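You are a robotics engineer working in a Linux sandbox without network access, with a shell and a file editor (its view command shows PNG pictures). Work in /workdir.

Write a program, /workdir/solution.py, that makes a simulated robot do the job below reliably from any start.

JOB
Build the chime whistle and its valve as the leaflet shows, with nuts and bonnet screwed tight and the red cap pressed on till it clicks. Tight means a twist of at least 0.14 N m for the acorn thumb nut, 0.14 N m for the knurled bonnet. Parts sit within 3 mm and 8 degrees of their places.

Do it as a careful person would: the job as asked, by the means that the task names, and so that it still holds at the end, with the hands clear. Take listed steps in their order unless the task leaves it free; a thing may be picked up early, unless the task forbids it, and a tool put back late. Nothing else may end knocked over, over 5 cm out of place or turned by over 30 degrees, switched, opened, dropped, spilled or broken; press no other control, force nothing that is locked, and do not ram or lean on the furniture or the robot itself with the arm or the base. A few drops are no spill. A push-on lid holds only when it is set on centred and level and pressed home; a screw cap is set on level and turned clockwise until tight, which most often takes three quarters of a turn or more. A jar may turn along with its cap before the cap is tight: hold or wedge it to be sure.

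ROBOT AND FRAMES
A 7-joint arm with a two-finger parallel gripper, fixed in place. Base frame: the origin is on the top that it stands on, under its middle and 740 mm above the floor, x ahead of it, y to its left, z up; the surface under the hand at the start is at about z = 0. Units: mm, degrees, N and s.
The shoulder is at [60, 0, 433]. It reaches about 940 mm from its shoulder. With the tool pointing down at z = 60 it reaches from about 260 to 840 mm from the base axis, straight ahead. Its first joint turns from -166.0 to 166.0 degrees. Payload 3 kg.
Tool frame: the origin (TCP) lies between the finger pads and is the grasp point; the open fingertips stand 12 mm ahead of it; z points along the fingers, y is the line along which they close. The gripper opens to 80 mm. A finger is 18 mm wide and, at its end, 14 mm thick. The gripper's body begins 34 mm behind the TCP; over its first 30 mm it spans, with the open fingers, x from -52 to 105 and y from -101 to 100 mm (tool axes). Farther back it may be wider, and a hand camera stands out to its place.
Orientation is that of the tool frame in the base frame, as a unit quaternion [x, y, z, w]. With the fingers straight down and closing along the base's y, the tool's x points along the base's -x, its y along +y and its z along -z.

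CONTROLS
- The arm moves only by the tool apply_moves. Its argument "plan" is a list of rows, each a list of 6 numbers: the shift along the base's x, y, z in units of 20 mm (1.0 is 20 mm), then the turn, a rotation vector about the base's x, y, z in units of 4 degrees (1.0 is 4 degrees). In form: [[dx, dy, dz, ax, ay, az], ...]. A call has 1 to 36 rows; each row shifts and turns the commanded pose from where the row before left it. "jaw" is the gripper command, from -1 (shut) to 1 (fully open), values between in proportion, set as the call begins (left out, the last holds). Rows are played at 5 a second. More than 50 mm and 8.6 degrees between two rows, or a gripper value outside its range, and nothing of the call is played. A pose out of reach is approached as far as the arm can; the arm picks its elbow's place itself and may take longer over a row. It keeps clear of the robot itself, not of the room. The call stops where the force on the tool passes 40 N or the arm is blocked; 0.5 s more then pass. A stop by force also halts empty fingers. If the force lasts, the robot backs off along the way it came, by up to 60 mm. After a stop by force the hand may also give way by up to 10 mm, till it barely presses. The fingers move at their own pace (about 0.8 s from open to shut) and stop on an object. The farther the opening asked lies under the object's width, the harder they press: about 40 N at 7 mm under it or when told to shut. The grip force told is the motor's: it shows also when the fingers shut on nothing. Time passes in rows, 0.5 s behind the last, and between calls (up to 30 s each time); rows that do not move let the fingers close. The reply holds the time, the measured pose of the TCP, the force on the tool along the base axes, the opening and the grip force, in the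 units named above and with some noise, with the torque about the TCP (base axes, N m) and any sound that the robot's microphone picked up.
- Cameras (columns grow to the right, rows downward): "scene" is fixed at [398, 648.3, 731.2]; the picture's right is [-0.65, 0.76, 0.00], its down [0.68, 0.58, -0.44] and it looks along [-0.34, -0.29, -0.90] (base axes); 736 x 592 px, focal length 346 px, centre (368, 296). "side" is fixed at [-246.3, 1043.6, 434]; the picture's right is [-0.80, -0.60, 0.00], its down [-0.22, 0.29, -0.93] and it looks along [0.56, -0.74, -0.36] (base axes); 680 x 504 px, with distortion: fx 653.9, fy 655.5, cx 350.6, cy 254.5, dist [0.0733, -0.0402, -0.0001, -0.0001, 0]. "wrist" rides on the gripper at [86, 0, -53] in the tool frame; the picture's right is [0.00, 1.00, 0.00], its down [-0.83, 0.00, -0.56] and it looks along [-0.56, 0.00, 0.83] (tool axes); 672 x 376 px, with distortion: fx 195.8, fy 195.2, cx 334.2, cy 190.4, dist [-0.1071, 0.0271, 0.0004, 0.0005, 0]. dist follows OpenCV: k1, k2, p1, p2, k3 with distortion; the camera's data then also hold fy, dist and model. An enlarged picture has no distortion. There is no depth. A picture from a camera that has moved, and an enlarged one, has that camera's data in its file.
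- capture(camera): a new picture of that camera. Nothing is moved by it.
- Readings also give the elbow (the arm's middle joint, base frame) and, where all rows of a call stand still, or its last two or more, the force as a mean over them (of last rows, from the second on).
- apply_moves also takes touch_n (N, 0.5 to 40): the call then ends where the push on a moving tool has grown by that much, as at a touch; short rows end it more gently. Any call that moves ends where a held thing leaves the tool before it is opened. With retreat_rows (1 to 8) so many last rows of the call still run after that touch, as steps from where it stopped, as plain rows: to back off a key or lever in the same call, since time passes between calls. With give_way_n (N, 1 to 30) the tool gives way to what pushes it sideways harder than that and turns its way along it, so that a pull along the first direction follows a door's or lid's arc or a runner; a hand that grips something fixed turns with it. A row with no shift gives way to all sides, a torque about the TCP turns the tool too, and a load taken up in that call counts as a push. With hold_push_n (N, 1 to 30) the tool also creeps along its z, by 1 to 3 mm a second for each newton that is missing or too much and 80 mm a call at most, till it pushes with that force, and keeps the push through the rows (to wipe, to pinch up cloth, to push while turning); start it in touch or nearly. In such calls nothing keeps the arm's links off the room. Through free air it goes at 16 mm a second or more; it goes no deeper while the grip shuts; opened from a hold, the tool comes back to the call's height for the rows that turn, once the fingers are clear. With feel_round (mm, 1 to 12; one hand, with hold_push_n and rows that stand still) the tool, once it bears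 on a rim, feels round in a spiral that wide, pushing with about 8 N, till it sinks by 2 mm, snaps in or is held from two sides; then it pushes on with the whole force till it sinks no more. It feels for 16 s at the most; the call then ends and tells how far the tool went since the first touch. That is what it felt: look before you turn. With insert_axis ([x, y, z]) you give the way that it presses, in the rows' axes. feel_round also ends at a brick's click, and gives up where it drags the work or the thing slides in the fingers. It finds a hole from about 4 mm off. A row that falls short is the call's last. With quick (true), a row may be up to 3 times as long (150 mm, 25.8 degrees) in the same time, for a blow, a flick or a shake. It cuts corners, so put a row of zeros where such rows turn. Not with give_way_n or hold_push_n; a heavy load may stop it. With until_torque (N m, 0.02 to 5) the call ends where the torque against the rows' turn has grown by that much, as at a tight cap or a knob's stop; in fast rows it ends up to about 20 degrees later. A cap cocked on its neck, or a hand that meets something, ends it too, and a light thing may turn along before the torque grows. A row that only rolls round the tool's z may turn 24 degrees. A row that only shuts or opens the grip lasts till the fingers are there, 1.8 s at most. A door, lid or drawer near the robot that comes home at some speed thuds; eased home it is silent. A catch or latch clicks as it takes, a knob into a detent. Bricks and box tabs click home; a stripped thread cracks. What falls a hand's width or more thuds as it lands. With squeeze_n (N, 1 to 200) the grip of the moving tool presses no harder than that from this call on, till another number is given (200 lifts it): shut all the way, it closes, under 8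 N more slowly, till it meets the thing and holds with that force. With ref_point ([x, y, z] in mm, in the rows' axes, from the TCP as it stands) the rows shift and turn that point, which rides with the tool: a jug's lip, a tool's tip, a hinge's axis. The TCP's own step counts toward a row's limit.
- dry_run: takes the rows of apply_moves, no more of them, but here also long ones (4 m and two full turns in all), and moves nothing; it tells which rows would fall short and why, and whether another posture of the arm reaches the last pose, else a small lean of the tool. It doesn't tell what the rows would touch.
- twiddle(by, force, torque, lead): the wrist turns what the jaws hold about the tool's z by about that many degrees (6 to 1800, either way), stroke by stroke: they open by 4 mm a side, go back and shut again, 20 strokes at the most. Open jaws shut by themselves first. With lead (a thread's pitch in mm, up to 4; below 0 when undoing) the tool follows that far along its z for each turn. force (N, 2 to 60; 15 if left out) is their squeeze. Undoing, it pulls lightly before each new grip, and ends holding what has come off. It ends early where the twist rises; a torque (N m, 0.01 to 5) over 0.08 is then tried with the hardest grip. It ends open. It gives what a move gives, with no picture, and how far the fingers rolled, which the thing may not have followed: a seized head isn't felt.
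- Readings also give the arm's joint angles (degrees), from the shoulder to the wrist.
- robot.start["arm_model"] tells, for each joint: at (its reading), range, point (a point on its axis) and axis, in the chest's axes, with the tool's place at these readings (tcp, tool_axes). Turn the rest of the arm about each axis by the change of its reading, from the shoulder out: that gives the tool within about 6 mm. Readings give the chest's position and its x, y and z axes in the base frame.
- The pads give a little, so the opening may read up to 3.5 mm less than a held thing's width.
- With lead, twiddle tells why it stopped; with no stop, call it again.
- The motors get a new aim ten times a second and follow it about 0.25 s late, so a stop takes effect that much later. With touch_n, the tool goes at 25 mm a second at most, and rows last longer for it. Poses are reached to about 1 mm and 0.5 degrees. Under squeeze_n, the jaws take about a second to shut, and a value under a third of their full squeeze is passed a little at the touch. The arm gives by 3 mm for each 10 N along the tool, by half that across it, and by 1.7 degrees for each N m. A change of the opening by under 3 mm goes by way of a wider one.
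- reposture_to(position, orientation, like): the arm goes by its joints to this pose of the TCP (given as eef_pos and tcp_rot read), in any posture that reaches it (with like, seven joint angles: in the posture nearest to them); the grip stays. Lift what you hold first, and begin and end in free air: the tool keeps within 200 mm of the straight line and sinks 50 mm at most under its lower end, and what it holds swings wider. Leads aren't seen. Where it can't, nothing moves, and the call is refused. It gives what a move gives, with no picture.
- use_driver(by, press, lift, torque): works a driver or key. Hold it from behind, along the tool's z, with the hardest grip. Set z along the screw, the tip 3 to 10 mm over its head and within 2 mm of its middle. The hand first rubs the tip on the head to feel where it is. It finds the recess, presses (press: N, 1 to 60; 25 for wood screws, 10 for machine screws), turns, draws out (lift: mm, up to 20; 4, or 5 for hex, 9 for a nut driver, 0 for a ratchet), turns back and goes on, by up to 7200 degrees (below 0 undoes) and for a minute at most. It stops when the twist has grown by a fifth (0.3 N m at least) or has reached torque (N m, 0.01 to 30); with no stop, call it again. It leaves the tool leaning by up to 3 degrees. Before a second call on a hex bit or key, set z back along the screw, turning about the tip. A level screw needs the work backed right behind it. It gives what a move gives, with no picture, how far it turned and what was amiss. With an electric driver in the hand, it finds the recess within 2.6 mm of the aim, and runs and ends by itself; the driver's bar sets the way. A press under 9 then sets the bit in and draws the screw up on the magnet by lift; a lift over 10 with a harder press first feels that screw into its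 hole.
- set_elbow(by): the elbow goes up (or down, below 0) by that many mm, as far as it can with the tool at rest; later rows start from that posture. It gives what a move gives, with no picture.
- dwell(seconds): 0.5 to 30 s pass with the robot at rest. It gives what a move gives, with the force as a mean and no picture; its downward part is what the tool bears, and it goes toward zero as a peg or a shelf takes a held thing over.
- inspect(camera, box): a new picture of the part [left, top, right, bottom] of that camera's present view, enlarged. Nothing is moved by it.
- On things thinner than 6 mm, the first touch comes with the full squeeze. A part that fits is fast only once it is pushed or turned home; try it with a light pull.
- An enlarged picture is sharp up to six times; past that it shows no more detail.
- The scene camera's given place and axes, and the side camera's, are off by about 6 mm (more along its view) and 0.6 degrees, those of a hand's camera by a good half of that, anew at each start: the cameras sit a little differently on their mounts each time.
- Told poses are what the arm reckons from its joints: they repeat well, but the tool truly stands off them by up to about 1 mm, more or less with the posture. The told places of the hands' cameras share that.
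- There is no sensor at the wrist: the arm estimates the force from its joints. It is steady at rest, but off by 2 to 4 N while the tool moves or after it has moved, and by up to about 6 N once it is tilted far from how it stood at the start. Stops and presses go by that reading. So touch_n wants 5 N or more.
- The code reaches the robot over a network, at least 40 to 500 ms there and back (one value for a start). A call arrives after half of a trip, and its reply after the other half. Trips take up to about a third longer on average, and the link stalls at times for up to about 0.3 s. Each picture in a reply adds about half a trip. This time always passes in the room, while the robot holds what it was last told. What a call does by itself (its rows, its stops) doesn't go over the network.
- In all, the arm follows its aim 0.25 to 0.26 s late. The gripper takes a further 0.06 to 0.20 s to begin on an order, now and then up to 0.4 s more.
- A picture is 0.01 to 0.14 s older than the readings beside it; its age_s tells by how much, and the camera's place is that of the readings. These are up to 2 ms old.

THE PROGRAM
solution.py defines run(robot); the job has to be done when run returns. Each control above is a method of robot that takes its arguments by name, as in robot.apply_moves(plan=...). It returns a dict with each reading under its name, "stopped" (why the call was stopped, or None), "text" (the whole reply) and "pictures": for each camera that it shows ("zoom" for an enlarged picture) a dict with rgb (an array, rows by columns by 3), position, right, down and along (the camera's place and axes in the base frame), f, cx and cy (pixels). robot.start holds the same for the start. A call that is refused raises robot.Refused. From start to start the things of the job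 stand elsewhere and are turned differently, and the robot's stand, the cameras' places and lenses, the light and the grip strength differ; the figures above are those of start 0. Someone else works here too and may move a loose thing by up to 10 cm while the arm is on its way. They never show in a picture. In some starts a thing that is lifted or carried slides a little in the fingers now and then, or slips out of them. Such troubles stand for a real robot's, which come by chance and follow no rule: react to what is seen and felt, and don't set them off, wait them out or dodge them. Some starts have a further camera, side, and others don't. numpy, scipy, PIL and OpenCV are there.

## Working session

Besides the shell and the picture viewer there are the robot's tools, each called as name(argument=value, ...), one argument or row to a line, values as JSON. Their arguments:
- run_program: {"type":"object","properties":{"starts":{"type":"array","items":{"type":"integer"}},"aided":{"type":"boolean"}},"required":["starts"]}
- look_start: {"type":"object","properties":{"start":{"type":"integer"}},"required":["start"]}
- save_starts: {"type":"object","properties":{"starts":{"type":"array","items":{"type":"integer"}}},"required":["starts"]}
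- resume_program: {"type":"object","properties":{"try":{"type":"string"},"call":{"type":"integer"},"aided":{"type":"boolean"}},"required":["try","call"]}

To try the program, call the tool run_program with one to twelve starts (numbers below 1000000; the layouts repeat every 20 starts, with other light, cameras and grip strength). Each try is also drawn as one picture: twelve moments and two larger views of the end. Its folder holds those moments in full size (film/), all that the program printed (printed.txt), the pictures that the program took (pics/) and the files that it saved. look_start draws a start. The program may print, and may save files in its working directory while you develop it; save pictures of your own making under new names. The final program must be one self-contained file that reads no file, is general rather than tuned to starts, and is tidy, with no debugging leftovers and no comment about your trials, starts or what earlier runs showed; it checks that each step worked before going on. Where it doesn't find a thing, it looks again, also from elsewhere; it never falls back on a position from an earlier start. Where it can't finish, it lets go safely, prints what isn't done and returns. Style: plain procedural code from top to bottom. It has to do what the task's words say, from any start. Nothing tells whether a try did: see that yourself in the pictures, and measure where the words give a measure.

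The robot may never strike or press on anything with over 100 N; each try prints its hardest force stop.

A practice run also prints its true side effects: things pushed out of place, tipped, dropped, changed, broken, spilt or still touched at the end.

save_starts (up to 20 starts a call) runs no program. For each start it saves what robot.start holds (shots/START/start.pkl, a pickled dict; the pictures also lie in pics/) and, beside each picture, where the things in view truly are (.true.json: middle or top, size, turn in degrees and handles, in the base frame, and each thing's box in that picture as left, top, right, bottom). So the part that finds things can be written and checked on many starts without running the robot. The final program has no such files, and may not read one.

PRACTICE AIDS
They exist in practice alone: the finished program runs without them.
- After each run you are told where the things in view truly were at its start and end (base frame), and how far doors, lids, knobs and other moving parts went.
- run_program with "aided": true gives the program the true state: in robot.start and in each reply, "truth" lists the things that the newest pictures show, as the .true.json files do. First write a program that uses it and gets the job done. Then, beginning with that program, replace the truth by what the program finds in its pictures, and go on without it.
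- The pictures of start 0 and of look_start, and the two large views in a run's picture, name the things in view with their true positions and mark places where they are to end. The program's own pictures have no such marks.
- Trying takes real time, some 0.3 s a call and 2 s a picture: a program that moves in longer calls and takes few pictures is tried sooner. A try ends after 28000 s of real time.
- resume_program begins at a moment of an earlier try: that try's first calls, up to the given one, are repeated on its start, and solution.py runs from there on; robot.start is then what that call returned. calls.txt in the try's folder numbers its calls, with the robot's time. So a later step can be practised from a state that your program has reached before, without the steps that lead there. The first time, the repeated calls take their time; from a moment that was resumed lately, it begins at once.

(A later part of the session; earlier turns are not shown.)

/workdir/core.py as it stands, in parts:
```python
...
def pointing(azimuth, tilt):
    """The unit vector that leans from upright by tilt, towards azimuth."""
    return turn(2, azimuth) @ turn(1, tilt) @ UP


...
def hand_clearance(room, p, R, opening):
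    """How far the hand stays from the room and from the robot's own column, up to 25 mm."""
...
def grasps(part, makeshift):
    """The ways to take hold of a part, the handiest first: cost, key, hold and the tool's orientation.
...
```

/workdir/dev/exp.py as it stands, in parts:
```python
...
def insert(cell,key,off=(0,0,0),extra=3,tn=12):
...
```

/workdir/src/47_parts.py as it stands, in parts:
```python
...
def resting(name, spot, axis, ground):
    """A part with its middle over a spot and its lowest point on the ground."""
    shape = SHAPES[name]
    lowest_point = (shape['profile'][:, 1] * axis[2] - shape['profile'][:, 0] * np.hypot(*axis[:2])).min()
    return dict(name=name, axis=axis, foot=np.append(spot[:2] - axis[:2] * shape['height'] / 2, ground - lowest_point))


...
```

```bash
cd /workdir; cat src/65_take.py src/70_fit.py
```

```text
# ---------------------------------------------------------------- taking a part

def rise(cell, height=120):
    """Lifts the hand straight up, slowly at first, until nothing of it hangs below height or the arm gets cramped."""
    p, R = cell['aim']
    slide(cell, p + 20 * UP, R, speed=50, rest=0)
    ups = np.arange(max(height - lowest(cell, p, R), 25), 24, -15)
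    slide(cell, p + next((up for up in ups if track(cell['joints'], p + up * UP, R) is not None), 25) * UP, rest=2)


def look_for(cell, name, spot):
    """Searches for a part that is not where it was: first round a spot, then all over the table."""
    away = np.linalg.norm(MAP - spot[:2], axis=2)
    search(cell, [name], np.exp(-(away / 120) ** 2) + 0.15 * np.exp(-away / 250), 4)
    if missing(cell, [name]) and not any(part['name'] == name and part['merit'] > SURE - 0.15 for part in cell['loose']):
        rise(cell, 250)
        search(cell, [name], specks(cell, look_around(cell, (-70, 0, 70), 350)) + 0.1 * np.exp(-away / 250), 9)


def confirm(cell, part):
    """Looks closely at a loose part. Gives it as it is seen now, or None if it is not there."""
    cell['loose'] = [other for other in cell['loose'] if other is not part]
    flat = explain(cell, look_at(cell, surface(part), 20))
    expected = settle(cell, flat, part['name'], part['axis'], middle(part) * [1, 1, 0], (3, 2, 1.3, 0.8, 0.5, 0.4))
    if expected['likeness'] > SURE + 0.15 and expected['seen'] > 0.15:
        found = [dict(expected, merit=expected['likeness'])]
    else:
        found = [new for new in parts_in(cell, flat) if new['seen'] > 0.6]
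        found += [dict(expected, merit=expected['likeness'] - 0.05)] * (int(expected['likeness'] > SURE - 0.1 and expected['seen'] > 0.15))
    for new in found:
        merge(cell, new)
    same = [new for new in cell['loose'] if any(new is other for other in found) and new['name'] == part['name'] and new['merit'] > SURE - 0.15]
    return min(same, key=lambda new: np.linalg.norm(middle(new) - middle(part)), default=None)


def approach(cell, part, step):
    """Brings the hand over a part and checks that it is as expected. Gives the part and its grasp."""
    for _ in range(4):
        plan = plan_pick(cell, part, step)
        if plan is None:
            return part, None
        cell['tried'].append((plan['p'], plan['R']))
        try:
            travel(cell, plan['p'] + HOVER * plan['way'], plan['R'], plan['posture'], opening=plan['opening'])
        except NoWay:
            continue
        seen = confirm(cell, part)
        if seen is None:
            cell['lost'] = part['name'], middle(part)
            raise Trouble(f"the {part['name']} is not where it was")
        R = spin(np.degrees(np.cross(part['axis'], seen['axis']))) @ plan['R']
        p = seen['foot'] - R @ plan['hold']['foot']
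        alike = angle_between(part['axis'], seen['axis']) < 9 and np.linalg.norm(p - plan['p']) < 9
        if alike and hand_clearance(room_of(cell, seen, False), p, R, plan['opening']) > 0:
            return seen, dict(plan, p=p, R=R)
        part = seen
        cell['tried'].pop()
    raise Trouble(f"the {part['name']} could not be approached")


def fit_held(view, hold, spans):
    """Fits the held part to a picture, in the tool frame."""
    p, R, _ = view['tool']
    part, support = fit_part([view], dict(hold, foot=p + R @ hold['foot'], axis=R @ hold['axis']), [2, 0.4, 2, 0.2, 2, 0.2], spans, R)
    return dict(hold, foot=(part['foot'] - p) @ R, axis=part['axis'] @ R, support=support)


def take(cell, part, plan):
    """Grips a part, notes how it looks in the fingers, and lifts it."""
    go(cell, plan['p'] + 16 * plan['way'], plan['R'], rest=0)
    slide(cell, plan['p'], speed=25, rest=2, touch_n=10)
    short = np.linalg.norm(cell['p'] - plan['p'])
    if short < 2.5:
        set_jaws(cell, 0)
    cell['loose'] = [other for other in cell['loose'] if other is not part]
    if short >= 2.5 or not -3.5 < cell['opening'] - plan['hold']['width'] < 1.5:
        set_jaws(cell, plan['opening'])
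        slide(cell, cell['p'] + 50 * plan['way'])
        cell['lost'] = part['name'], middle(part)
        raise Trouble(f"the {part['name']} was not gripped")
    hold = dict(plan['hold'], foot=(part['foot'] - cell['p']) @ cell['R'], axis=part['axis'] @ cell['R'], gap=cell['opening'])
    view = look_at(cell, surface(part), 9)
    hold['look'] = fit_held(view, hold, FINE_SPANS)
    # The camera tells a sideways offset well, and one across its line of sight only for a leaning part.
    offset = middle(hold['look']) - middle(hold)
    across = unit(np.cross([0, 1, 0], middle(hold) - cell['mount'][0]))
    if hold['look']['support'] > 0.4:
        hold['foot'] = hold['foot'] + offset * [0, 1, 0] + across * np.dot(across, offset) * (abs(np.dot(across, hold['axis'])) < 0.5)
    cell['held'] = hold
    go(cell, plan['p'] + HOVER * plan['way'], rest=0)


def check_hold(cell):
    """Looks whether the held part has slid in the fingers, and allows for it. Tells by how many mm."""
    hold = cell['held']
    before, view = hold['look'], look_at(cell, carried(cell, cell['p'], cell['R']), 9)
    now = fit_held(view, before, FINE_SPANS)
    if now['support'] < 0.8 * before['support']:
        p, R, _ = view['tool']
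        for pitch in (0, -12, 12, -28, 28):
            guess = dict(before, foot=hold['pivot'] + turn(1, pitch) @ (before['foot'] - hold['pivot']), axis=turn(1, pitch) @ before['axis'])
            shift = best_shift(view, *outline(SHAPES[hold['name']], p + R @ guess['foot'], R @ guess['axis'], view['p']), 8) @ R
            for way in (hold['axis'], np.cross([0, 1, 0], hold['axis'])):
                across = unit(np.cross([0, 1, 0], middle(hold) - cell['mount'][0]))
                slid = way * np.dot(shift, across) / np.copysign(max(abs(np.dot(way, across)), 0.4), np.dot(way, across))
                other = fit_held(view, dict(guess, foot=guess['foot'] + slid), (2.5, 2) + FINE_SPANS)
                now = other if other['support'] > now['support'] + 0.05 else now
    if now['support'] < 0.55 * before['support']:
        hold['unsure'] = True
        raise Trouble(f"the {hold['name']} has shifted in the fingers")
    slid = np.abs(surface(now) - surface(before)).max()
    if slid > 0.8:
        hold.update(foot=hold['foot'] + now['foot'] - before['foot'], axis=unit(hold['axis'] + now['axis'] - before['axis']), look=now)
    return slid


def let_go(cell, spare=8):
    hold, cell['held'] = cell['held'], None
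    set_jaws(cell, max(hold['width'], cell['opening']) + spare)


def set_down(cell, tilt):
    """Puts the held part down on free ground and finds out how it has come to rest."""
    name, plan = cell['held']['name'], plan_setting_down(cell, tilt)
    if plan is None:
        raise NoWay(f'no room to put the {name} down')
    cell['tried'].append((plan['p'], plan['R']))
    travel(cell, plan['p'] + HOVER * UP, plan['R'], plan['posture'], rest=0)
    go(cell, plan['p'] + 15 * UP, plan['R'], rest=0)
    slide(cell, plan['p'], speed=25, touch_n=8)
    let_go(cell, 10)
    rise(cell)
    cell['lost'] = name, plan['spot']


def lay_aside(cell, part):
    """Moves a part to free ground; one that stands on its head is laid on its side. Tells whether it could."""
    part, plan = approach(cell, part, None)
    if plan is not None:
        take(cell, part, plan)
        tilt = angle_between(part['axis'], UP)
        set_down(cell, 90 if tilt > 160 else tilt)
    return plan is not None


def hemmed_in(cell, part):
    """Whether a part close to the manifold would be out of the hand's reach by the time that its turn comes."""
    due = max(k for k, step in enumerate(STEPS) if step['name'] == part['name'])
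    if len(cell['built']) >= min(due, 9) or part['merit'] <= SURE or box_distance(relative(cell['manifold'], middle(part)), *BAR) > 220:
        return False
    if 'hemmed in' not in part:
        upright = part['axis'][2] > 0.99
        built = [dict(name=step['name'], axis=UP, foot=step['over'] * [1, 1, 0] + [0, side * upright, step['home']]) for step in STEPS[:due] for side in (-4, 4)]
        loose = [other for other in cell['loose'] if any(step['name'] == other['name'] for step in STEPS[due:])]
        part['hemmed in'] = plan_pick(dict(cell, built=built, loose=loose), part, None if upright else STEPS[due]) is None
    return part['hemmed in']


def fetch(cell, step):
    """Takes a step's part so that it can be put on, or else moves a part that is badly placed."""
    name = step['name']
    for part in cell['loose']:
        if hemmed_in(cell, part) and lay_aside(cell, part):
            return
    candidates = [part for part in cell['loose'] if part['name'] == name]
    if not candidates:
        cell['lost'] = name, placed(cell['manifold'], np.zeros(3))
        raise Trouble(f'the {name} is not in sight')
    candidates.sort(key=lambda part: min(part['merit'], SURE + 0.1) + 0.1 * part['axis'][2] - np.linalg.norm(part['foot'] - cell['p']) / 1e4)
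    for part in [other for other in candidates[::-1] if other['merit'] > SURE] or candidates[-1:]:
        part, plan = approach(cell, part, step)
        if plan is not None:
            return take(cell, part, plan)
    nearby = sorted(cell['loose'], key=lambda other: np.linalg.norm(middle(other) - middle(part)))
    if not any(lay_aside(cell, other) for other in nearby[:4] if np.linalg.norm(middle(other) - middle(part)) < 130):
        raise Trouble(f'the {name} cannot be taken')
# ---------------------------------------------------------------- putting a part on

def refit_manifold(cell, view, pose, spans):
    keep = lambda view, points: ~hidden_by_hand(view, cell['held'], points)
    values, support, _ = fit_manifold(cell, [view], pose, [4, 4, 2, 0.01] + [0.001] * 6, spans, keep)
    return values[:3], support


def track_manifold(cell):
    """Measures the manifold's place anew, and searches for it if it has gone. Tells by how many mm it has moved."""
    before = manifold_points(cell)
    pose, support = refit_manifold(cell, look_at(cell, before, 15), cell['manifold'], [3, 2, 1.5, 1, 0.7, 0.5, 0.4])
    for _ in range(4):
        if support > 0.5:
            cell['manifold'] = pose
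            return np.linalg.norm(manifold_points(cell) - before, axis=1).max()
        rise(cell, 200)
        if stand_over(cell, placed(cell['manifold'], 60 * UP), 400):
            found = find_manifold(cell, [photograph(cell)], near(cell['manifold'], 160), 0.4)
            view = look_at(cell, before, 110)
            starts = [cell['manifold']] + ([] if found is None else [found, found + [0, 0, 180]])
            pose, support = max((refit_manifold(cell, view, start, [10, 8, 6, 4, 3, 2, 1.5, 1, 0.7]) for start in starts), key=lambda fit: fit[1])
            before = before + 1000 * UP * (support > 0.5)
    raise Trouble('the manifold was not found again')


def find_tip(cell, shape, foot, low, high):
    """Where the axis of something upright on the manifold is, going by its edges between two heights."""
    foot = placed(cell['manifold'], foot)
    view = look_at(cell, foot * [1, 1, 0] + np.array([low * UP, high * UP]), shape['radius'] + 8)
    keep = lambda view, points: (points[:, 2] > low) & (points[:, 2] < high + 1) & ~hidden_by_hand(view, cell['held'], points)
    model = part_model(shape, lambda values: (foot + np.append(values, 0), UP), 0.5)
    fits = [fit_edges([view], model, np.zeros(2), [1.5, 1.5], FINE_SPANS, keep)]
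    if shape['colour'] == 'steel' and 'kind' in shape:
        fits += [fit_edges([view], model, 2 * way, [1.5, 1.5], FINE_SPANS[1:], keep) for way in CIRCLE[::3]]
    values, support, _ = max(fits, key=lambda fit: fit[1] - 0.01 * np.linalg.norm(fit[0]))
    return (foot + np.append(values, 0)) * [1, 1, 0], support


def bring(cell, step):
    """Carries the held part to its seat and measures both. Gives the plan, with the seat's place."""
    for _ in range(4):
        plan = plan_placing(cell, room_of(cell), cell['held'], step)
        if plan is None:
            cell['held']['unsure'] = True
            raise Trouble(f"the {step['name']} cannot be put on as it is held")
        cell['tried'].append((plan['home'], plan['R']))
        try:
            travel(cell, plan['high'][0], plan['R'], plan['high'][1])
        except NoWay:
            continue
        if track_manifold(cell) > 5:
            continue
        go(cell, plan['view'], plan['R'], rest=2)
        if check_hold(cell) > 4:
            continue
        plan['tip'], support = find_tip(cell, *step['onto'], step['over'][2] - step['bare'], step['over'][2])
        if support > 0.3:
            return plan
    raise Trouble(f"the seat of the {step['name']} could not be measured")


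def lower_onto(cell, step, plan):
    """Lowers the held part onto its seat; where it lands on the rim, lifts it and feels for the hole."""
    hold = cell['held']
    R = upright_frame(hold, plan['azimuth'])
    first, last = plan['tip'] - R @ hold['foot'], placed(cell['manifold'], step['over']) * [1, 1, 0] - R @ hold['foot']
    last = last if step['name'] in ('plunger', 'bonnet', 'cap') else first
    goal = step['home'] + plan['drop'] - (3 if step['drop'] == 0 and step['name'] != 'plunger' else 0)
    go(cell, first + max(step['over'][2] + 12, (cell['p'] - first)[2]) * UP, R, rest=0)
    offset, around = np.zeros(3), [size * np.append(way, 0) for size, ways in ((1.4, CIRCLE[:18:3]), (2.8, CIRCLE[::2])) for way in ways]
    for attempt in range(14):
        go(cell, first + offset + (step['entry'] + 4) * UP, R, speed=90, rest=2)
        before = cell['p'] - cell['aim'][0]
        reply = slide(cell, first + offset + max(goal, step['entry'] - 7) * UP, speed=25, rest=0, touch_n=step['push']) if last is not first else None
        if not (reply and reply['stopped']):
            slide(cell, last + offset + goal * UP, speed=25, touch_n=step['push'])
        if (cell['p'] - first)[2] < step['inside']:
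            return
        pushed = (cell['p'] - first - offset - before) * [1, 1, 0]
        offset = offset + 0.9 * unit(pushed) if np.linalg.norm(pushed) > 0.3 and attempt % 3 < 2 else around.pop(0)
    raise Trouble(f"the {step['name']} does not go on")


def seated(cell, step, height):
    """Looks whether a step's part sits on its seat, with its foot at about that height."""
    part = dict(name=step['name'], axis=UP, foot=placed(cell['manifold'], step['over'] * [1, 1, 0] + height * UP))
    others = [(SHAPES[other['name']], placed(cell['manifold'], other['foot'])) for other in cell['built'] if other['step'] != step['title']]
    others = [(shape, foot) for shape, foot in others + [(FITTINGS[3][0], placed(cell['manifold'], FITTINGS[3][1]))]
              if np.linalg.norm((foot - part['foot'])[:2]) > 5 or foot[2] + shape['height'] < height + SHAPES[part['name']]['height'] - 3]

    def keep(view, points):
        return ~np.any([behind_part(shape, foot, UP, points, view['p']) for shape, foot in others], 0)
    for attempt in range(3):
        if attempt == 0 or stand_over(cell, middle(part), 190):
            view = look_at(cell, surface(part), 12)
            fits = [fit_part([view], dict(part, foot=part['foot'] + up * UP), [0.8, 0.8, 1.5, 1, 1, 0.01], FINE_SPANS, keep=keep) for up in (0, 2.5, -2.5)]
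            found, support = max(fits, key=lambda fit: fit[1])
            if support > 0.5 * SHAPES[part['name']]['crisp'] and abs(found['foot'][2] - height) < 4:
                return True
    return False


def enter_built(cell, step, height):
    cell['built'] = [part for part in cell['built'] if part['step'] != step['title']]
    cell['built'].append(dict(step=step['title'], name=step['name'], axis=UP, foot=step['over'] * [1, 1, 0] + height * UP))


def put_on(cell, step):
    """Puts the held part on its seat, lets go and sees that it has stayed there."""
    plan, cell['clicked'] = bring(cell, step), False
    lower_onto(cell, step, plan)
    if 'tight' in step:
        start_thread(cell, step)
    spot = cell['p']
    let_go(cell)
    rise(cell, max(step['over'][2], step['home'] + SHAPES[step['name']]['height']) + 20)
    if not seated(cell, step, step['home']):
        cell['lost'] = step['name'], spot
        raise Trouble(f"the {step['name']} is not on its seat")
    enter_built(cell, step, step['home'])
```

```bash
cd /workdir; cat src/80_screw.py src/90_run.py src/55_survey.py; cat dev/real.py dev/pl.py dev/why.py
```

```text
# ---------------------------------------------------------------- screwing and pressing

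def sweep(cell, centre, angle, sink=0.0, rate=24, **options):
    """Turns the hand clockwise about the vertical line through a centre. Tells how far it went."""
    p, R = cell['aim']
    count = int(np.ceil(abs(angle) / min(rate, 24 if R[2, 2] < -0.9995 and np.linalg.norm((p - centre)[:2]) < 0.01 else 8)))
    places = [swung(p, R, centre, angle * share)[0] - sink * share * UP for share in np.linspace(0, 1, count + 1)]
    twist = R[:, 2] if R[2, 2] < -0.9995 else -UP
    rows = [np.append(shift / 20, twist * angle / count / 4).tolist() for shift in np.diff(places, axis=0)]
    reply = send(cell, 'apply_moves', plan=[[0.0] * 6] * ('jaw' in options) + rows, **options)
    turned = -spin_of(cell['R'] @ swung(p, R, centre, angle / 2)[1].T)[2] + angle / 2
    q, S = swung(p, R, centre, turned if reply['stopped'] else angle)
    cell['aim'] = q - sink * UP * (not reply['stopped']), S
    return turned, reply['stopped']


def start_thread(cell, step):
    """Gives the held part its first turn on the thread, pressing lightly."""
    p, R = cell['p'] - 1.2 * UP, upright_frame(cell['held'], heading(np.cross(UP, cell['R'][:, 1])))
    centre = p + R @ cell['held']['foot']
    slide(cell, p, R, rest=0)
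    angle = turning_room(room_of(cell), p, R, centre, cell['held']['width'] + 8, cell['joints'], 1)[0]
    if angle > 0:
        sweep(cell, centre, min(angle, 200 if R[2, 2] < -0.95 else 90), rate=8 if R[2, 2] < -0.95 else 4)


def tighten(cell, step):
    """Screws a started nut or bonnet down, stroke by stroke, until it is tight."""
    width = SHAPES[step['name']]['grips'][0][1]
    built = cell['built'].pop()
    try:
        plan = plan_strokes(cell, step)
    finally:
        cell['built'].append(built)
    if plan is None or plan['span'] < 20:
        raise Trouble(f"there is no room to turn the {step['name']}")
    (p, R), centre, span = plan['pose'], plan['centre'], plan['span']
    cell['tried'].append((p, R))
    travel(cell, p + 50 * UP, R, plan['posture'], opening=plan['opening'] + 6)
    if track_manifold(cell) > 3:
        raise Trouble('the manifold has moved')
    shift = placed(cell['manifold'], step['over']) * [1, 1, 0] - centre * [1, 1, 0]
    p, centre = p + shift, centre + shift
    go(cell, p + 28 * UP, R, rest=0, jaw=plan['opening'] / 40 - 1)
    go(cell, p, speed=25, touch_n=10)
    total, stiff = 0.0, 0
    while stiff < 3 and total < 11 * 360:
        turned, stopped = sweep(cell, centre, min(span, 60 if stiff else span), span / 360 * (not stiff), 8 if stiff else 24,
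                                jaw=-1, squeeze_n=SQUEEZE[step['name']], until_torque=0.33 if stiff == 2 else 0.2)
        if not -3.5 < cell['opening'] - width < 2.5:
            cell['lost'] = cell['built'].pop()['name'], centre
            raise Trouble(f"the {step['name']} is not between the fingers")
        total += turned
        stiff = stiff + 1 if stiff == 2 or stopped and (stiff == 0 or turned < 45) else 0
        sweep(cell, centre, -turned if stopped else -min(span, round(turned / 5) * 5), cell['aim'][0][2] - p[2], jaw=plan['opening'] / 40 - 1, squeeze_n=200)
        if np.linalg.norm(cell['p'] - p) > 1.5 or np.trace(R.T @ cell['R']) < 2.998:
            go(cell, p, R, rest=0)
        cell['aim'] = p, R
    rise(cell, 180)
    if not seated(cell, step, step['tight']):
        cell['lost'] = cell['built'].pop()['name'], centre
        raise Trouble(f"the {step['name']} is not down on its seat")
    enter_built(cell, step, step['tight'])


def press_home(cell, step):
    """Presses the cap down with the shut fingertips until it clicks."""
    room, ways = room_of(cell), []
    top = placed(cell['manifold'], step['over']) * [1, 1, 0] + (step['home'] + SHAPES['cap']['height'] + 12) * UP
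    for R in tool_frame(np.arange(0, 360, 20)):
        found = posture_for(room, top, R, cell['joints'], 0.01, [top + 30 * UP])
        if found and hand_clearance(room_of(dict(cell, built=cell['built'][:-1])), top - 8 * UP, R, 6) > 0:
            ways.append((found[1] + tried_before(cell, top, R), R, found[0]))
    if not ways:
        raise Trouble('there is no room to press the cap')
    _, R, posture = min(ways, key=lambda way: way[0])
    cell['tried'].append((top, R))
    travel(cell, top + 30 * UP, R, posture, opening=0)
    if track_manifold(cell) > 2:
        raise Trouble('the manifold has moved')
    for force in (25, 31):
        if not cell['clicked']:
            go(cell, top + 10 * UP, rest=2)
            slide(cell, top - 16 * UP, speed=10, touch_n=force)
    rise(cell, 170)
    if not seated(cell, step, step['home']):
        cell['lost'] = cell['built'].pop()['name'], top
        raise Trouble('the cap is not on its stem')
    if not cell['clicked']:
        raise Trouble('the cap has not clicked')
# ---------------------------------------------------------------- the job

def recover(cell, step):
    """Gets the hand clear after a setback, and finds a part that has gone astray."""
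    if cell['held'] is None and 1.5 < cell['opening'] < 45 and cell['gripping']:
        set_jaws(cell, cell['opening'] + 7, squeeze_n=200)
    if lowest(cell, cell['p'], cell['R']) < 160:
        rise(cell, 170)
    hold = cell['held']
    if hold is not None and (hold.get('unsure') or hold['name'] != step['name']):
        hold['unsure'] = True
        set_down(cell, 0 if abs(lean_of(hold)) < 35 else SHAPES[hold['name']]['rest'])
    if cell['lost'] is not None:
        (name, spot), cell['lost'] = cell['lost'], None
        set_jaws(cell, 80)
        at_seat = name == step['name'] and np.linalg.norm((spot - placed(cell['manifold'], step['over']))[:2]) < 25
        if at_seat and stand_over(cell, placed(cell['manifold'], step['over']), 260):
            track_manifold(cell)
            if any(seated(cell, step, step[height]) for height in ('home', 'tight') if height in step):
                return enter_built(cell, step, step['home'])
        look_for(cell, name, spot)


def carry_out(cell, step):
    """Does one step of the leaflet, trying again after a setback."""
    cell['tried'], cell['clicked'] = [], False
    for attempt in range(20):
        try:
            if attempt:
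                recover(cell, step)
            if not any(part['step'] == step['title'] for part in cell['built']):
                if cell['held'] is None:
                    fetch(cell, step)
                if cell['held'] is None:
                    continue
                put_on(cell, step)
            if 'tight' in step:
                tighten(cell, step)
            if step['name'] == 'cap' and not cell['clicked']:
                press_home(cell, step)
            return
        except Trouble as trouble:
            print(f"{step['title']}: {trouble}")
    raise Trouble(f"the {step['title']} could not be fitted")


def stand_clear(cell):
    """Puts down whatever is still held and leaves the hand open, well above the work."""
    for _ in range(3):
        try:
            if cell['held'] is None and cell['gripping']:
                set_jaws(cell, cell['opening'] + 7, squeeze_n=200)
            rise(cell, 200)
            if cell['held'] is not None:
                cell['held']['unsure'] = True
                set_down(cell, 0 if abs(lean_of(cell['held'])) < 35 else SHAPES[cell['held']['name']]['rest'])
            return set_jaws(cell, 80)
        except Trouble as trouble:
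            print(f'While standing clear: {trouble}')


def new_cell(robot):
    """All that the program knows about the robot and its surroundings."""
    cell = dict(robot=robot, error=np.zeros(6), manifold=None, wall=None, leaflet=None, boards=[],
                loose=[], built=[], held=None, lost=None, looks=[], tried=[], clicked=False)
    note(cell, robot.start)
    view = cell['lens'] = as_view(robot.start['pictures']['wrist'])
    cell['mount'] = (view['told_p'] - cell['p']) @ cell['R'], view['told_R'] @ cell['R']
    return cell


def run(robot):
    cell, steps = new_cell(robot), list(STEPS)
    try:
        views = survey_furniture(cell)
        search(cell, list(SHAPES), specks(cell, views), 10)
        while steps:
            carry_out(cell, steps[0])
            print(f"{steps.pop(0)['title']}: done")
    except Trouble as trouble:
        print(f"Stopping: {trouble}. Not done: {', '.join(step['title'] for step in steps)}.")
    stand_clear(cell)
# ---------------------------------------------------------------- surveying the table

def look_around(cell, azimuths, reach):
    """Wide pictures from high above the table."""
    views = []
    for azimuth in sorted(azimuths, reverse=heading(cell['p'] - SHOULDER) > 0):
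        p, R = SHOULDER * [1, 1, 0] + turn(2, azimuth) @ [reach, 0, 430], tool_frame(azimuth + 180, 14)
        swing(cell, posture_for(room_of(cell), p, R, cell['joints'])[0])
        views.append(photograph(cell))
    return views


def manifold_points(cell):
    return placed(cell['manifold'], np.vstack([corners(*PLATE), list(STUDS.values())]))


def calibrate(cell):
    """Measures the manifold from several sides, and with it how the camera sits on the hand."""
    pose, room, views = cell['manifold'], room_of(cell), []
    outline_points = np.vstack([manifold_points(cell), placed(pose, [(92, 0, 140)])])
    for side, along in ((90, 0), (180, -70), (180, 70), (270, 0))[::1 if cell['joints'][6] < -45 else -1]:
        R = tool_frame(heading(pose - SHOULDER) + side)
        for z in (205, 245, 290):
            p = placed(pose, [along, 0, z]) + 15 * R[:, 0]
            found = posture_for(room, p, R, cell['joints'])
            if found and hand_clearance(room, p, R, 80) > 22:
                travel(cell, p, R, found[0])
                views.append(look_at(cell, outline_points, 14))
                break
    fits = [fit_manifold(cell, views, pose + [0, 0, flip], [6, 6, 3, 0.01, 3, 3, 8, 0.4, 0.4, 0.4], [10, 8, 6, 4, 3, 2, 1.5, 1, 0.7, 0.5, 0.4])
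            for flip in (0, 180)]
    values, support, _ = max(fits, key=lambda fit: fit[1])
    if support < 0.45:
        raise Trouble('the manifold could not be measured')
    cell['manifold'], cell['error'] = values[:3], values[4:]


def survey_furniture(cell):
    """Finds the manifold, the leaflet, the wall and the boards."""
    views = []
    for azimuths, reach in (((-60, 0, 60), 350), ((-90, -30, 30, 90), 400)):
        views += look_around(cell, azimuths, reach)
        cell['green'] = table_colour(views)
        cell['manifold'] = find_manifold(cell, views, near(SHOULDER, 850), 0.7)
        if cell['manifold'] is not None:
            break
    else:
        raise Trouble('the manifold was not found')
    find_furniture(cell, views)
    calibrate(cell)
    for view in views:
        correct(view, cell['error'])
    if cell['leaflet'] is not None:
        cell['leaflet'] = fit_leaflet(views, cell['leaflet'], [7, 5, 3, 2])
    cell['boards'] = [fit_board(views, board, [8, 8, 3], [8, 5, 3, 2, 1.5]) for board in cell['boards']]
    return views


def specks(cell, views):
    """A map of where wide pictures show small things of the parts' colours."""
    tint = np.minimum(sum(from_above(cell, views, colour, 15) for colour in COLOURS), 1)
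    beside = box_distance(relative(cell['manifold'], np.dstack([MAP, np.zeros(MAP.shape[:2])])), *PLATE) > 12
    return (0.02 + cv2.morphologyEx(tint, cv2.MORPH_TOPHAT, disc(13)) * cv2.erode(cell['table'], disc(7))) * beside


def in_sight(room, spot, eye):
    """Whether neither the furniture nor the robot's own column stands between a spot and the eye."""
    ray = spot + np.linspace(0.12, 0.9, 24)[:, None] * (eye - spot)
    return block_distance(room, ray).min() > 3 and np.linalg.norm((ray - SHOULDER)[:, :2], axis=1).min() > 110


def stand_over(cell, spot, distance):
    """Brings the camera to look aslant at a spot, from a side that it has not yet been seen from."""
    room, ways = room_of(cell), []
    earlier = [eye - spot for target, eye in cell['looks'] if np.linalg.norm(target - spot) < 130]
    for azimuth in heading(spot - SHOULDER) + np.arange(0, 360, 30):
        for slant in (28, 15, 42):
            R, eye = tool_frame(azimuth, 18 - slant), spot + distance * pointing(azimuth, slant)
            p = eye - R @ cell['mount'][0]
            if in_sight(room, spot, eye) and hand_clearance(room, p, R, 80) > 20:
                found = posture_for(room, p, R, cell['joints'], 0.006)
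                if found and found[1] < 12:
                    repeats = sum(3 * np.exp(-angle_between(eye - spot, other) / 25) for other in earlier)
                    ways.append((found[1] + abs(slant - 28) / 12 + repeats, p, R, found[0]))
    for _, p, R, posture in sorted(ways, key=lambda way: way[0])[:4]:
        try:
            travel(cell, p, R, posture, rest=0)
        except NoWay:
            continue
        cell['looks'].append((spot, p + R @ cell['mount'][0]))
        return True
    return False


def merge(cell, part):
    """Enters a newly seen part, unless one that was seen better stands in its place."""
    rivals = [other for other in cell['loose'] if overlap(part, other)]
    if all(other['merit'] < part['merit'] for other in rivals):
        cell['loose'] = [other for other in cell['loose'] if not overlap(part, other)] + [part]


def overlap(part, other):
    cores = [thing['foot'] + np.linspace(0.15, 0.85, 7)[:, None] * SHAPES[thing['name']]['height'] * thing['axis'] for thing in (part, other)]
    return cdist(*cores).min() < 0.33 * sum(SHAPES[thing['name']]['grips'][0][1] for thing in (part, other)) + 2


def explain(cell, view):
    """Lays a picture out, forgets the parts that have gone from it and strikes out those surely in it."""
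    cell['boards'] = [fit_board([view], board, [3, 3, 0.3], [3, 2, 1.5, 1]) for board in cell['boards']]
    flat, kept = flatten(cell, view), []
    for part in cell['loose']:
        seen, filled, _ = coverage(flat, part) if in_picture(view, project(view, middle(part)), -150) else (0, 1, 0)
        if seen < 0.7 or filled > 0.55 * SHAPES[part['name']]['filled']:
            kept += [part]
    cell['loose'], flat['shown'] = kept, flat['known'].copy()
    for part in kept:
        if part['merit'] > SURE and in_picture(view, project(view, middle(part)), -150):
            account_for(flat, part)
    return flat


def examine(cell, box):
    """Looks at a part of the camera's field, and closely at whatever is new there. Gives a map of what was seen."""
    flat = explain(cell, photograph(cell, box))
    for colour in COLOURS:
        for blob in blobs(flat, colour)[:9]:
            if (blob * flat['known']).sum() > 0.5 * blob.sum():
                spots = flat['origin'] + np.argwhere(blob)[::5, ::-1]
                close = explain(cell, look_at(cell, np.column_stack([spots, np.zeros(len(spots))]), 30))
                for part in parts_in(cell, close):
                    if part['seen'] > 0.6:
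                        merge(cell, part)
                    if part['seen'] > 0.85:
                        account_for(flat, part)
    return sample(cv2.blur(flat['shown'], (31, 31)), MAP - flat['origin'])


def missing(cell, names):
    """Whether any part of these names is still to be found. Where one is, doubles become doubtful."""
    known = [part['name'] for part in cell['built'] + [part for part in cell['loose'] if part['merit'] > SURE]]
    spare = {name: known.count(name) - sum(step['name'] == name for step in STEPS) for name in SHAPES}
    if all(spare[name] >= 0 for name in names):
        return False
    for part in cell['loose']:
        if spare[part['name']] > 0:
            part['merit'] = min(part['merit'], SURE)
    return True


def search(cell, names, interest, looks):
    """Looks over the table, where it is of most interest first, until the named parts are accounted for."""
    table = cell['table'] * near(SHOULDER, 900) * ~near(SHOULDER, 110)
    interest, first = interest * table, len(cell['looks'])
    for _ in range(looks):
        if not missing(cell, names):
            return
        worth = cv2.GaussianBlur(interest, (0, 0), 80 / MAP_STEP) * table
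        doubt = 0.6 * worth.max()
        for part in cell['loose']:
            tries = sum(np.linalg.norm(spot - part['foot']) < 60 for spot, _ in cell['looks'][first:])
            worth += (SURE - 0.2 < part['merit'] <= SURE) * doubt * 0.4 ** tries * near(part['foot'], 8)
        spot = np.append(MAP.reshape(-1, 2)[worth.argmax()], 15)
        seen = examine(cell, TILE) if stand_over(cell, spot, 350) else 0
        interest = interest * (1 - 0.9 * seen) * (1 - 0.5 * near(spot, 100))
"""traced, recorded runs; Replay plays a record back"""
import sys,os;sys.path.insert(0,'/workdir/dev')
from dv import *
def pack(r):
    r=dict(r)
    if 'pictures' in r: r['pictures']={k:dict(v,rgb=cv2.imencode('.png',np.asarray(v['rgb']))[1]) for k,v in r['pictures'].items() if k in('wrist','zoom')}
    return r
def unpack(r):
    if 'pictures' in r: r=dict(r,pictures={k:dict(v,rgb=cv2.imdecode(v['rgb'],1)) for k,v in r['pictures'].items()})
    return r
class Rec:
    def __init__(s,robot,n=0):
        s.robot=robot;s.start=robot.start;s.Refused=robot.Refused;s.n=n;s.t=0;s.f=open('rec.pkl','wb');pickle.dump(('start',{},pack(robot.start)),s.f)
    def __getattr__(s,control):
        def call(**a):
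            try: r=getattr(s.robot,control)(**a)
            except s.Refused as e: pickle.dump((control,a,str(e)),s.f);s.log('REFUSED',control,e);raise
            s.n+=1;s.t=r.get('time',s.t);pickle.dump((control,a,pack(r) if control in('capture','inspect') else {k:v for k,v in r.items() if k!='pictures'}),s.f);s.f.flush()
            b={k:(round(v,2) if k=='jaw' else v if k!='plan' else f'{len(v)}x{(np.sum(v,0)*[20,20,20,4,4,4]).round(1)}') for k,v in a.items() if k not in('orientation','position','like','camera')}
            s.log(s.n,control[:7],*[f'{k}={v}' for k,v in b.items()],'->',*[f'{k[:3]}={r[k]}' for k in('time','eef_pos','force','wrist_torque','opening','joint angles') if k in r])
            rest=r.get('text','').split('chest axes')[-1].split('\n')[1:] if 'eef_pos' in r else []
            if rest: s.log('    TEXT',' | '.join(rest)[:300])
            return r
        return call
    def log(s,*a):
        with open('trace.txt','a') as f: print(*a,file=f)
    def say(s,*a): print(f'[{s.n} {s.t:.0f}s]',*a);s.log('##',*a)
class Replay:
    class Refused(Exception): pass
    class End(BaseException): pass
    def __init__(s,run,upto=10**9):
        s.f=open(glob.glob(f'/workdir/runs/{run}*/rec.pkl')[0] if '/' not in run else run,'rb');s.start=unpack(pickle.load(s.f)[2]);s.n=0;s.upto=upto;s.t=0;s.truth=s.start.get('truth')
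    def __getattr__(s,control):
        def call(**a):
            if s.n>=s.upto: raise Replay.End
            try: c,b,r=pickle.load(s.f)
            except EOFError: raise Replay.End
            if c!=control: print('DIVERGED',s.n,c,control);raise Replay.End
            if isinstance(r,str): raise s.Refused(r)
            s.n+=1;s.t=r.get('time',s.t);s.truth=r.get('truth',s.truth);return unpack(r)
        return call
    def log(s,*a): pass
    def say(s,*a): print(f'[{s.n} {s.t:.0f}s]',*a)
def records(run):
    f=open(glob.glob(f'/workdir/runs/{run}*/rec.pkl')[0],'rb');out=[]
    while True:
        try: c,a,r=pickle.load(f)
        except EOFError: return out
        if not isinstance(r,str): out.append((c,a,r))
def snapshot(cell,tag): pickle.dump({k:v for k,v in cell.items() if k not in('robot',)},open(f'state_{tag}.pkl','wb'))
def play(robot,ks=None,budget=1e9,tries=20):
    """core.run on a subset of the steps, with snapshots"""
    co=core.carry_out;t0=time.time();n=[0]
    def pr(*a):
        if ': done' in a[0]: robot.log('##',*a);n[0]=0;return
        robot.say(*a);n[0]+=1
        if n[0]==tries: raise Trouble('dev: too many tries')
    core.print=pr
    def carry(cell,step):
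        k=[s['title'] for s in STEPS].index(step['title'])
        if ks is not None and k not in ks: return
        if time.time()-t0>budget: raise Trouble('dev: out of time')
        if isinstance(robot,Rec): snapshot(cell,f'{k}_{robot.n}')
        co(cell,step)
    core.carry_out=carry
    try: core.run(robot)
    except Replay.End: pass
    finally: core.carry_out=co
    robot.say('end, real',round(time.time()-t0),'cpu',round(time.process_time()))
import sys;sys.path.insert(0,'/workdir/dev')
from mock import *
def world(lay,k,seed=0,lying=0):
    m=Mock(lay,seed,0,lying);cell=core.new_cell(m);w=m.w
    cell.update(manifold=w['manifold'].copy(),wall=w['wall'],leaflet=w['leaflet'],boards=list(w['boards']))
    cell['joints']=np.array([0,0,0,150,0,30,0.])
    for st in STEPS[:k]:
        p=[q for q in w['loose'] if q['name']==st['name']][0];w['loose']=[q for q in w['loose'] if q is not p]
        for c in (cell,w): core.enter_built(c,st,st.get('tight',st['home']))
    cell['loose']=[dict(p,merit=.8) for p in w['loose']];return m,cell
if __name__=='__main__':
  for lay in eval(sys.argv[1]):
    out=[]
    for k in eval(sys.argv[2]):
        m,cell=world(lay,k,0,float(sys.argv[3]) if len(sys.argv)>3 else 0);st=STEPS[k];p=[q for q in cell['loose'] if q['name']==st['name']][0]
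        t=time.time();pl=plan_pick(cell,p,st);t=time.time()-t
        s=f"{k}:{'L' if p['axis'][2]<.9 else ''}"+(f"{pl['key'][0]}/{pl['cost']:.0f}" if pl else 'NONE')+f'({t:.0f}s)'*(t>2)
        if 'tight' in st:
            t=time.time();ps=plan_strokes(cell,st);s+=f"[{ps and ps['span']} {time.time()-t:.0f}s]"
        out.append(s)
    print(lay,*out,flush=True)
import sys;sys.path.insert(0,'/workdir/dev')
from pl import *
import collections
def why(cell,p,st):
    print(p['name'],p['foot'],p['axis'],'man',cell['manifold'],relative(cell['manifold'],p['foot']),'leaf',relative(cell['leaflet'],p['foot']))
    room=room_of(cell,p,False);n=collections.defaultdict(list);keys={}
    for cost,key,hold,R in grasps(p,st is None):
        q=p['foot']-R@hold['foot'];n['all'].append(key[0]);way = unit(UP - R[:, 2]) if R[2, 2] > -0.9 else UP
        if hand_clearance(room,q,R,hold['width']+8)<.6: continue
        n['clear'].append(key[0])
        if min(hand_clearance(room, q + d * way, R, hold['width'] + 8) for d in (12, 30, HOVER)) < 0.6: continue
        n['clearup'].append(key[0])
        if not posture_for(room,q,R,cell['joints']): continue
        n['reach'].append(key[0]);high=posture_for(room,q,R,cell['joints'],onward=[q+HOVER*way])
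        if not high: continue
        n['hover'].append(key[0])
        if not freed(dict(cell, held=hold, opening=hold['width']), room, q + HOVER * way, R, high[0], 110): continue
        n['raised'].append(key[0]);keys[key]=hold
    print('  ',{k:(len(v),sorted(set(v),key=str) if k!='all' else '') for k,v in n.items()})
    vp=core.viewpoint
    if st is None: return
    for key in list(keys)[::max(1,len(keys)//5)]:
        c=[0]
        def v(*a): c[0]+=1;return vp(*a)
        core.viewpoint=v;r=plan_placing(cell,room,keys[key],st);core.viewpoint=vp;print('  ',key,'ways',c[0],r and round(r['cost'],1))
if __name__=='__main__':
  for lay,k in eval(sys.argv[1]):
    m,cell=world(lay,k,0,float(sys.argv[2]) if len(sys.argv)>2 else 0);st=STEPS[k];p=[q for q in cell['loose'] if q['name']==st['name']][0]
    print(lay,end=' ');why(cell,p,st);why(cell,p,None)
```

```bash
cd /workdir; export OMP_NUM_THREADS=1; cat > /tmp/t1.py <<'E'
import sys;sys.path.insert(0,'/workdir/dev')
from pl import *
for name in ['plunger','spring','cap','nut','small spindle','large spindle','bonnet','small chamber','large chamber','small bell','large bell']:
    sh=SHAPES[name]
    part=resting(name,np.array([450.,0,0]),pointing(30,sh['rest']),0)
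    room=[[np.zeros((1,3)),np.eye(3)[None],np.array([[(-3000,-3000,-500),(3000,3000,0.3)]],float)],np.zeros((1,3))+1000]
    out={}
    for cost,key,hold,R in grasps(part,False):
        p=part['foot']-R@hold['foot']
        c=hand_clearance(room,p,R,hold['width']+8)
        if key not in out or out[key][0]<c: out[key]=(round(c,1),round(cost,1))
    good=sorted([(v[1],k,v[0]) for k,v in out.items() if v[0]>-0.5],key=lambda a:a[0])
    print(name,part['foot'].round(1),len(good),[(k,c) for _,k,c in good if k[0]>0][:14])
E
python3 /tmp/t1.py; cat src/47_parts.py | sed -n 1,60p
```

```text
plunger [431.1 -10.9   8.4] 7 [((96, (14, 12.4), 6), np.float64(0.3)), ((80, (14, 12.4), 8), np.float64(-0.0)), ((96, (33, 6), 8), np.float64(-0.0)), ((88, (14, 12.4), 8), np.float64(1.1)), ((96, (14, 12.4), 8), np.float64(2.3)), ((104, (14, 12.4), 8), np.float64(1.4)), ((112, (14, 12.4), 8), np.float64(0.2))]
spring [437.   -7.5   5.8] 3 [((80, (24, 11.5), 8), np.float64(-0.1)), ((88, (24, 11.5), 8), np.float64(1.1)), ((96, (24, 11.5), 8), np.float64(0.5))]
cap [443.5  -3.7  11. ] 90 [((80, (7, 22), 3), np.float64(0.3)), ((88, (7, 22), 3), np.float64(1.4)), ((64, (7, 22), 6), np.float64(1.4)), ((80, (10, 22), 3), np.float64(0.3)), ((72, (7, 22), 6), np.float64(2.2)), ((80, (7, 22), 6), np.float64(3.2)), ((96, (7, 22), 3), np.float64(0.8)), ((88, (10, 22), 3), np.float64(1.4)), ((64, (10, 22), 6), np.float64(1.4)), ((88, (7, 22), 6), np.float64(4.4)), ((80, (4, 22), 3), np.float64(0.3)), ((72, (10, 22), 6), np.float64(2.2)), ((80, (10, 22), 6), np.float64(3.2)), ((64, (7, 22), 8), np.float64(3.2))]
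nut [440.4  -5.6  13.8] 42 [((104, (6, 20.2), 3), np.float64(0.0)), ((112, (6, 20.2), 3), np.float64(1.1)), ((96, (6, 20.2), 6), np.float64(2.0)), ((120, (6, 20.2), 3), np.float64(1.4)), ((104, (6, 20.2), 6), np.float64(2.9)), ((112, (8, 20.2), 3), np.float64(0.2)), ((112, (6, 20.2), 6), np.float64(4.1)), ((96, (8, 20.2), 6), np.float64(1.1)), ((120, (8, 20.2), 3), np.float64(0.5)), ((128, (6, 20.2), 3), np.float64(0.3)), ((104, (8, 20.2), 6), np.float64(2.0)), ((96, (6, 20.2), 8), np.float64(3.9)), ((88, (6, 20.2), 8), np.float64(1.2)), ((120, (6, 20.2), 6), np.float64(4.4))]
small spindle [425.4 -14.2  11.3] 26 [((88, (45, 13), 6), np.float64(0.2)), ((80, (33, 13), 6), np.float64(0.1)), ((96, (45, 13), 6), np.float64(1.0)), ((72, (45, 13), 8), np.float64(0.0)), ((80, (45, 13), 8), np.float64(1.0)), ((88, (33, 13), 6), np.float64(1.2)), ((88, (45, 13), 8), np.float64(2.1)), ((104, (45, 13), 6), np.float64(-0.2)), ((96, (33, 13), 6), np.float64(2.0)), ((72, (33, 13), 8), np.float64(1.0)), ((80, (33, 13), 8), np.float64(2.0)), ((96, (45, 13), 8), np.float64(3.0)), ((88, (33, 13), 8), np.float64(3.2)), ((104, (33, 13), 6), np.float64(0.8))]
large spindle [414.  -20.8  17.6] 31 [((88, (72, 13), 6), np.float64(0.3)), ((96, (60, 13), 3), np.float64(0.1)), ((72, (60, 13), 6), np.float64(0.0)), ((96, (72, 13), 6), np.float64(1.5)), ((80, (60, 13), 6), np.float64(0.9)), ((72, (72, 13), 8), np.float64(0.2)), ((88, (60, 13), 6), np.float64(1.9)), ((80, (72, 13), 8), np.float64(1.2)), ((88, (72, 13), 8), np.float64(2.3)), ((104, (72, 13), 6), np.float64(0.8)), ((96, (60, 13), 6), np.float64(3.1)), ((72, (60, 13), 8), np.float64(1.8)), ((96, (72, 13), 8), np.float64(3.5)), ((80, (60, 13), 8), np.float64(2.8))]
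bonnet [435.7  -8.2  13. ] 129 [((64, (25, 26), 3), np.float64(0.7)), ((72, (25, 26), 3), np.float64(1.4)), ((80, (25, 26), 3), np.float64(2.3)), ((88, (25, 26), 0), np.float64(0.4)), ((64, (29, 26), 3), np.float64(0.7)), ((88, (25, 26), 3), np.float64(3.4)), ((72, (29, 26), 3), np.float64(1.4)), ((64, (25, 26), 6), np.float64(3.4)), ((80, (29, 26), 3), np.float64(2.3)), ((96, (25, 26), 0), np.float64(-0.2)), ((72, (25, 26), 6), np.float64(4.2)), ((88, (29, 26), 0), np.float64(0.4)), ((80, (25, 26), 6), np.float64(5.2)), ((96, (25, 26), 3), np.float64(2.8))]
small chamber [441.5  -4.9   8.1] 155 [((56, (16.5, 26), 0), np.float64(-0.1)), ((48, (16.5, 26), 3), np.float64(2.0)), ((56, (16.5, 26), 3), np.float64(2.8)), ((64, (16.5, 26), 0), np.float64(0.8)), ((64, (16.5, 26), 3), np.float64(3.8)), ((48, (13, 26), 3), np.float64(0.7)), ((72, (16.5, 26), 0), np.float64(1.2)), ((56, (13, 26), 3), np.float64(1.5)), ((64, (13, 26), 0), np.float64(-0.4)), ((48, (16.5, 26), 6), np.float64(4.7)), ((40, (16.5, 26), 6), np.float64(1.2)), ((72, (16.5, 26), 3), np.float64(4.2)), ((56, (16.5, 26), 6), np.float64(5.7)), ((64, (13, 26), 3), np.float64(2.6))]
large chamber [443.1  -4.    6.9] 221 [((24, (16.5, 38), 0), np.float64(2.7)), ((32, (16.5, 38), 0), np.float64(3.2)), ((24, (16.5, 38), 3), np.float64(5.4)), ((40, (16.5, 38), 0), np.float64(4.1)), ((32, (16.5, 38), 3), np.float64(6.1)), ((40, (16.5, 38), 3), np.float64(7.0)), ((24, (13, 38), 0), np.float64(0.4)), ((48, (16.5, 38), 0), np.float64(5.2)), ((32, (13, 38), 0), np.float64(0.9)), ((24, (13, 38), 3), np.float64(3.1)), ((40, (13, 38), 0), np.float64(1.8)), ((48, (16.5, 38), 3), np.float64(8.2)), ((32, (13, 38), 3), np.float64(3.8)), ((24, (16.5, 38), 6), np.float64(8.1))]
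small bell [430.5 -11.2  13.4] 132 [((80, (30, 26), 0), np.float64(-0.3)), ((64, (30, 26), 3), np.float64(1.1)), ((72, (30, 26), 3), np.float64(1.8)), ((80, (30, 26), 3), np.float64(2.7)), ((88, (30, 26), 0), np.float64(0.8)), ((80, (21, 26), 0), np.float64(-0.3)), ((64, (21, 26), 3), np.float64(1.1)), ((88, (30, 26), 3), np.float64(3.8)), ((72, (21, 26), 3), np.float64(1.8)), ((64, (30, 26), 6), np.float64(3.8)), ((80, (21, 26), 3), np.float64(2.7)), ((96, (30, 26), 0), np.float64(0.2)), ((72, (30, 26), 6), np.float64(4.6)), ((88, (21, 26), 0), np.float64(0.8))]
large bell [418.8 -18.   19.4] 140 [((64, (57, 38), 0), np.float64(4.4)), ((72, (57, 38), 0), np.float64(4.9)), ((80, (57, 38), 0), np.float64(5.7)), ((64, (57, 38), 3), np.float64(7.1)), ((72, (57, 38), 3), np.float64(7.8)), ((80, (57, 38), 3), np.float64(8.7)), ((64, (48, 38), 0), np.float64(4.4)), ((88, (57, 38), 0), np.float64(6.8)), ((72, (48, 38), 0), np.float64(4.9)), ((80, (48, 38), 0), np.float64(5.7)), ((64, (48, 38), 3), np.float64(7.1)), ((88, (57, 38), 3), np.float64(9.8)), ((72, (48, 38), 3), np.float64(7.8)), ((64, (57, 38), 6), np.float64(9.8))]
# ---------------------------------------------------------------- finding the parts

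def ground_under(cell, point):
    on_board = any(np.all(np.abs(relative(board, point)[:2]) < BOARD[1, :2]) for board in cell['boards'])
    return BOARD[1, 2] if on_board else 0.0


def resting(name, spot, axis, ground):
    """A part with its middle over a spot and its lowest point on the ground."""
    shape = SHAPES[name]
    lowest_point = (shape['profile'][:, 1] * axis[2] - shape['profile'][:, 0] * np.hypot(*axis[:2])).min()
    return dict(name=name, axis=axis, foot=np.append(spot[:2] - axis[:2] * shape['height'] / 2, ground - lowest_point))


def can_rest(cell, part, ground):
    """Whether a part's middle is over a board, if it is on one, or else the part is clear of the boards."""
    points = surface(part) if ground == 0 else middle(part)[None] * [1, 1, 0] + 5 * UP
    inside = -min([box_distance(relative(board, points), BOARD[0] - 99 * UP, BOARD[1] + 99 * UP * (ground > 0)).min()
                   for board in cell['boards']], default=99)
    return inside < 2 if ground == 0 else inside > -1


def stances(shape):
    """The directions that the axis of a part at rest can have."""
    axes = [UP] + list(pointing(np.arange(0, 360, 15), shape['rest']))
    return axes + [-UP] * (shape['kind'] in ('chamber', 'bell', 'bonnet', 'cap'))


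def bodies(part):
    """The convex pieces of a part, as points."""
    frame = frame_about(part['axis'])
    return [part['foot'] + ring @ frame.T for ring in SHAPES[part['name']]['rings']]


def free_ground(cell, view):
    """A mask of the pixels that show neither the hand nor any of the big things."""
    mask = uncovered(view).copy()
    big = [box_edges(STAND[0] - 8, STAND[1] + 8, 40)[0]]
    if cell['leaflet'] is not None:
        sheet = box_edges(LEAFLET[0] - [5, 8, 5], LEAFLET[1] + 8, 40)[0] @ turn(1, LEAFLET_LEAN).T
        big.append(placed(cell['leaflet'], np.vstack([sheet, corners(*EASEL) * [1, 1, 0]])))
    pieces = [corners(low - 2, high + 2) for low, high in (PLATE, BAR + [(0, 0, 0), (32, 0, 0)])]
    pieces += [foot + ring * [1.3, 1.3, 1.02] for shape, foot in FITTINGS for ring in shape['rings']]
    pieces += [body + 2 * unit(body - middle(part)) for part in cell['built'] for body in bodies(part)]
    for body in big + [placed(cell['manifold'], piece) for piece in pieces]:
        paint(view, mask, body, 0)
    return mask


def flatten(cell, view):
    """What a picture shows, laid out on the table top at one millimetre a pixel."""
    height, width = view['rgb'].shape[:2]
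    rim = at_height(view, np.array([(0, 0), (width, 0), (0, height), (width, height)]), 0)[:, :2]
    centre = at_height(view, np.array([width, height]) / 2, 0)[:2]
    origin, end = np.maximum(rim.min(0), centre - 380) - 70, np.minimum(rim.max(0), centre + 380) + 70
    x, y = np.meshgrid(*[np.arange(a, b) for a, b in zip(origin, end)])
    pixels = project(view, np.dstack([x, y, 0 * x]))
    known = (sample(free_ground(cell, view), pixels) > 0.99) & (sample(cell['table'], (np.dstack([x, y]) - MAP[0, 0]) / MAP_STEP) > 0.5)
    flat = dict(view=view, origin=origin, known=known.astype(np.float32))
    nearness = max(1, 0.77 * view['p'][2] / max(view['p'][2] - 82, 0.3 * view['p'][2]))
```

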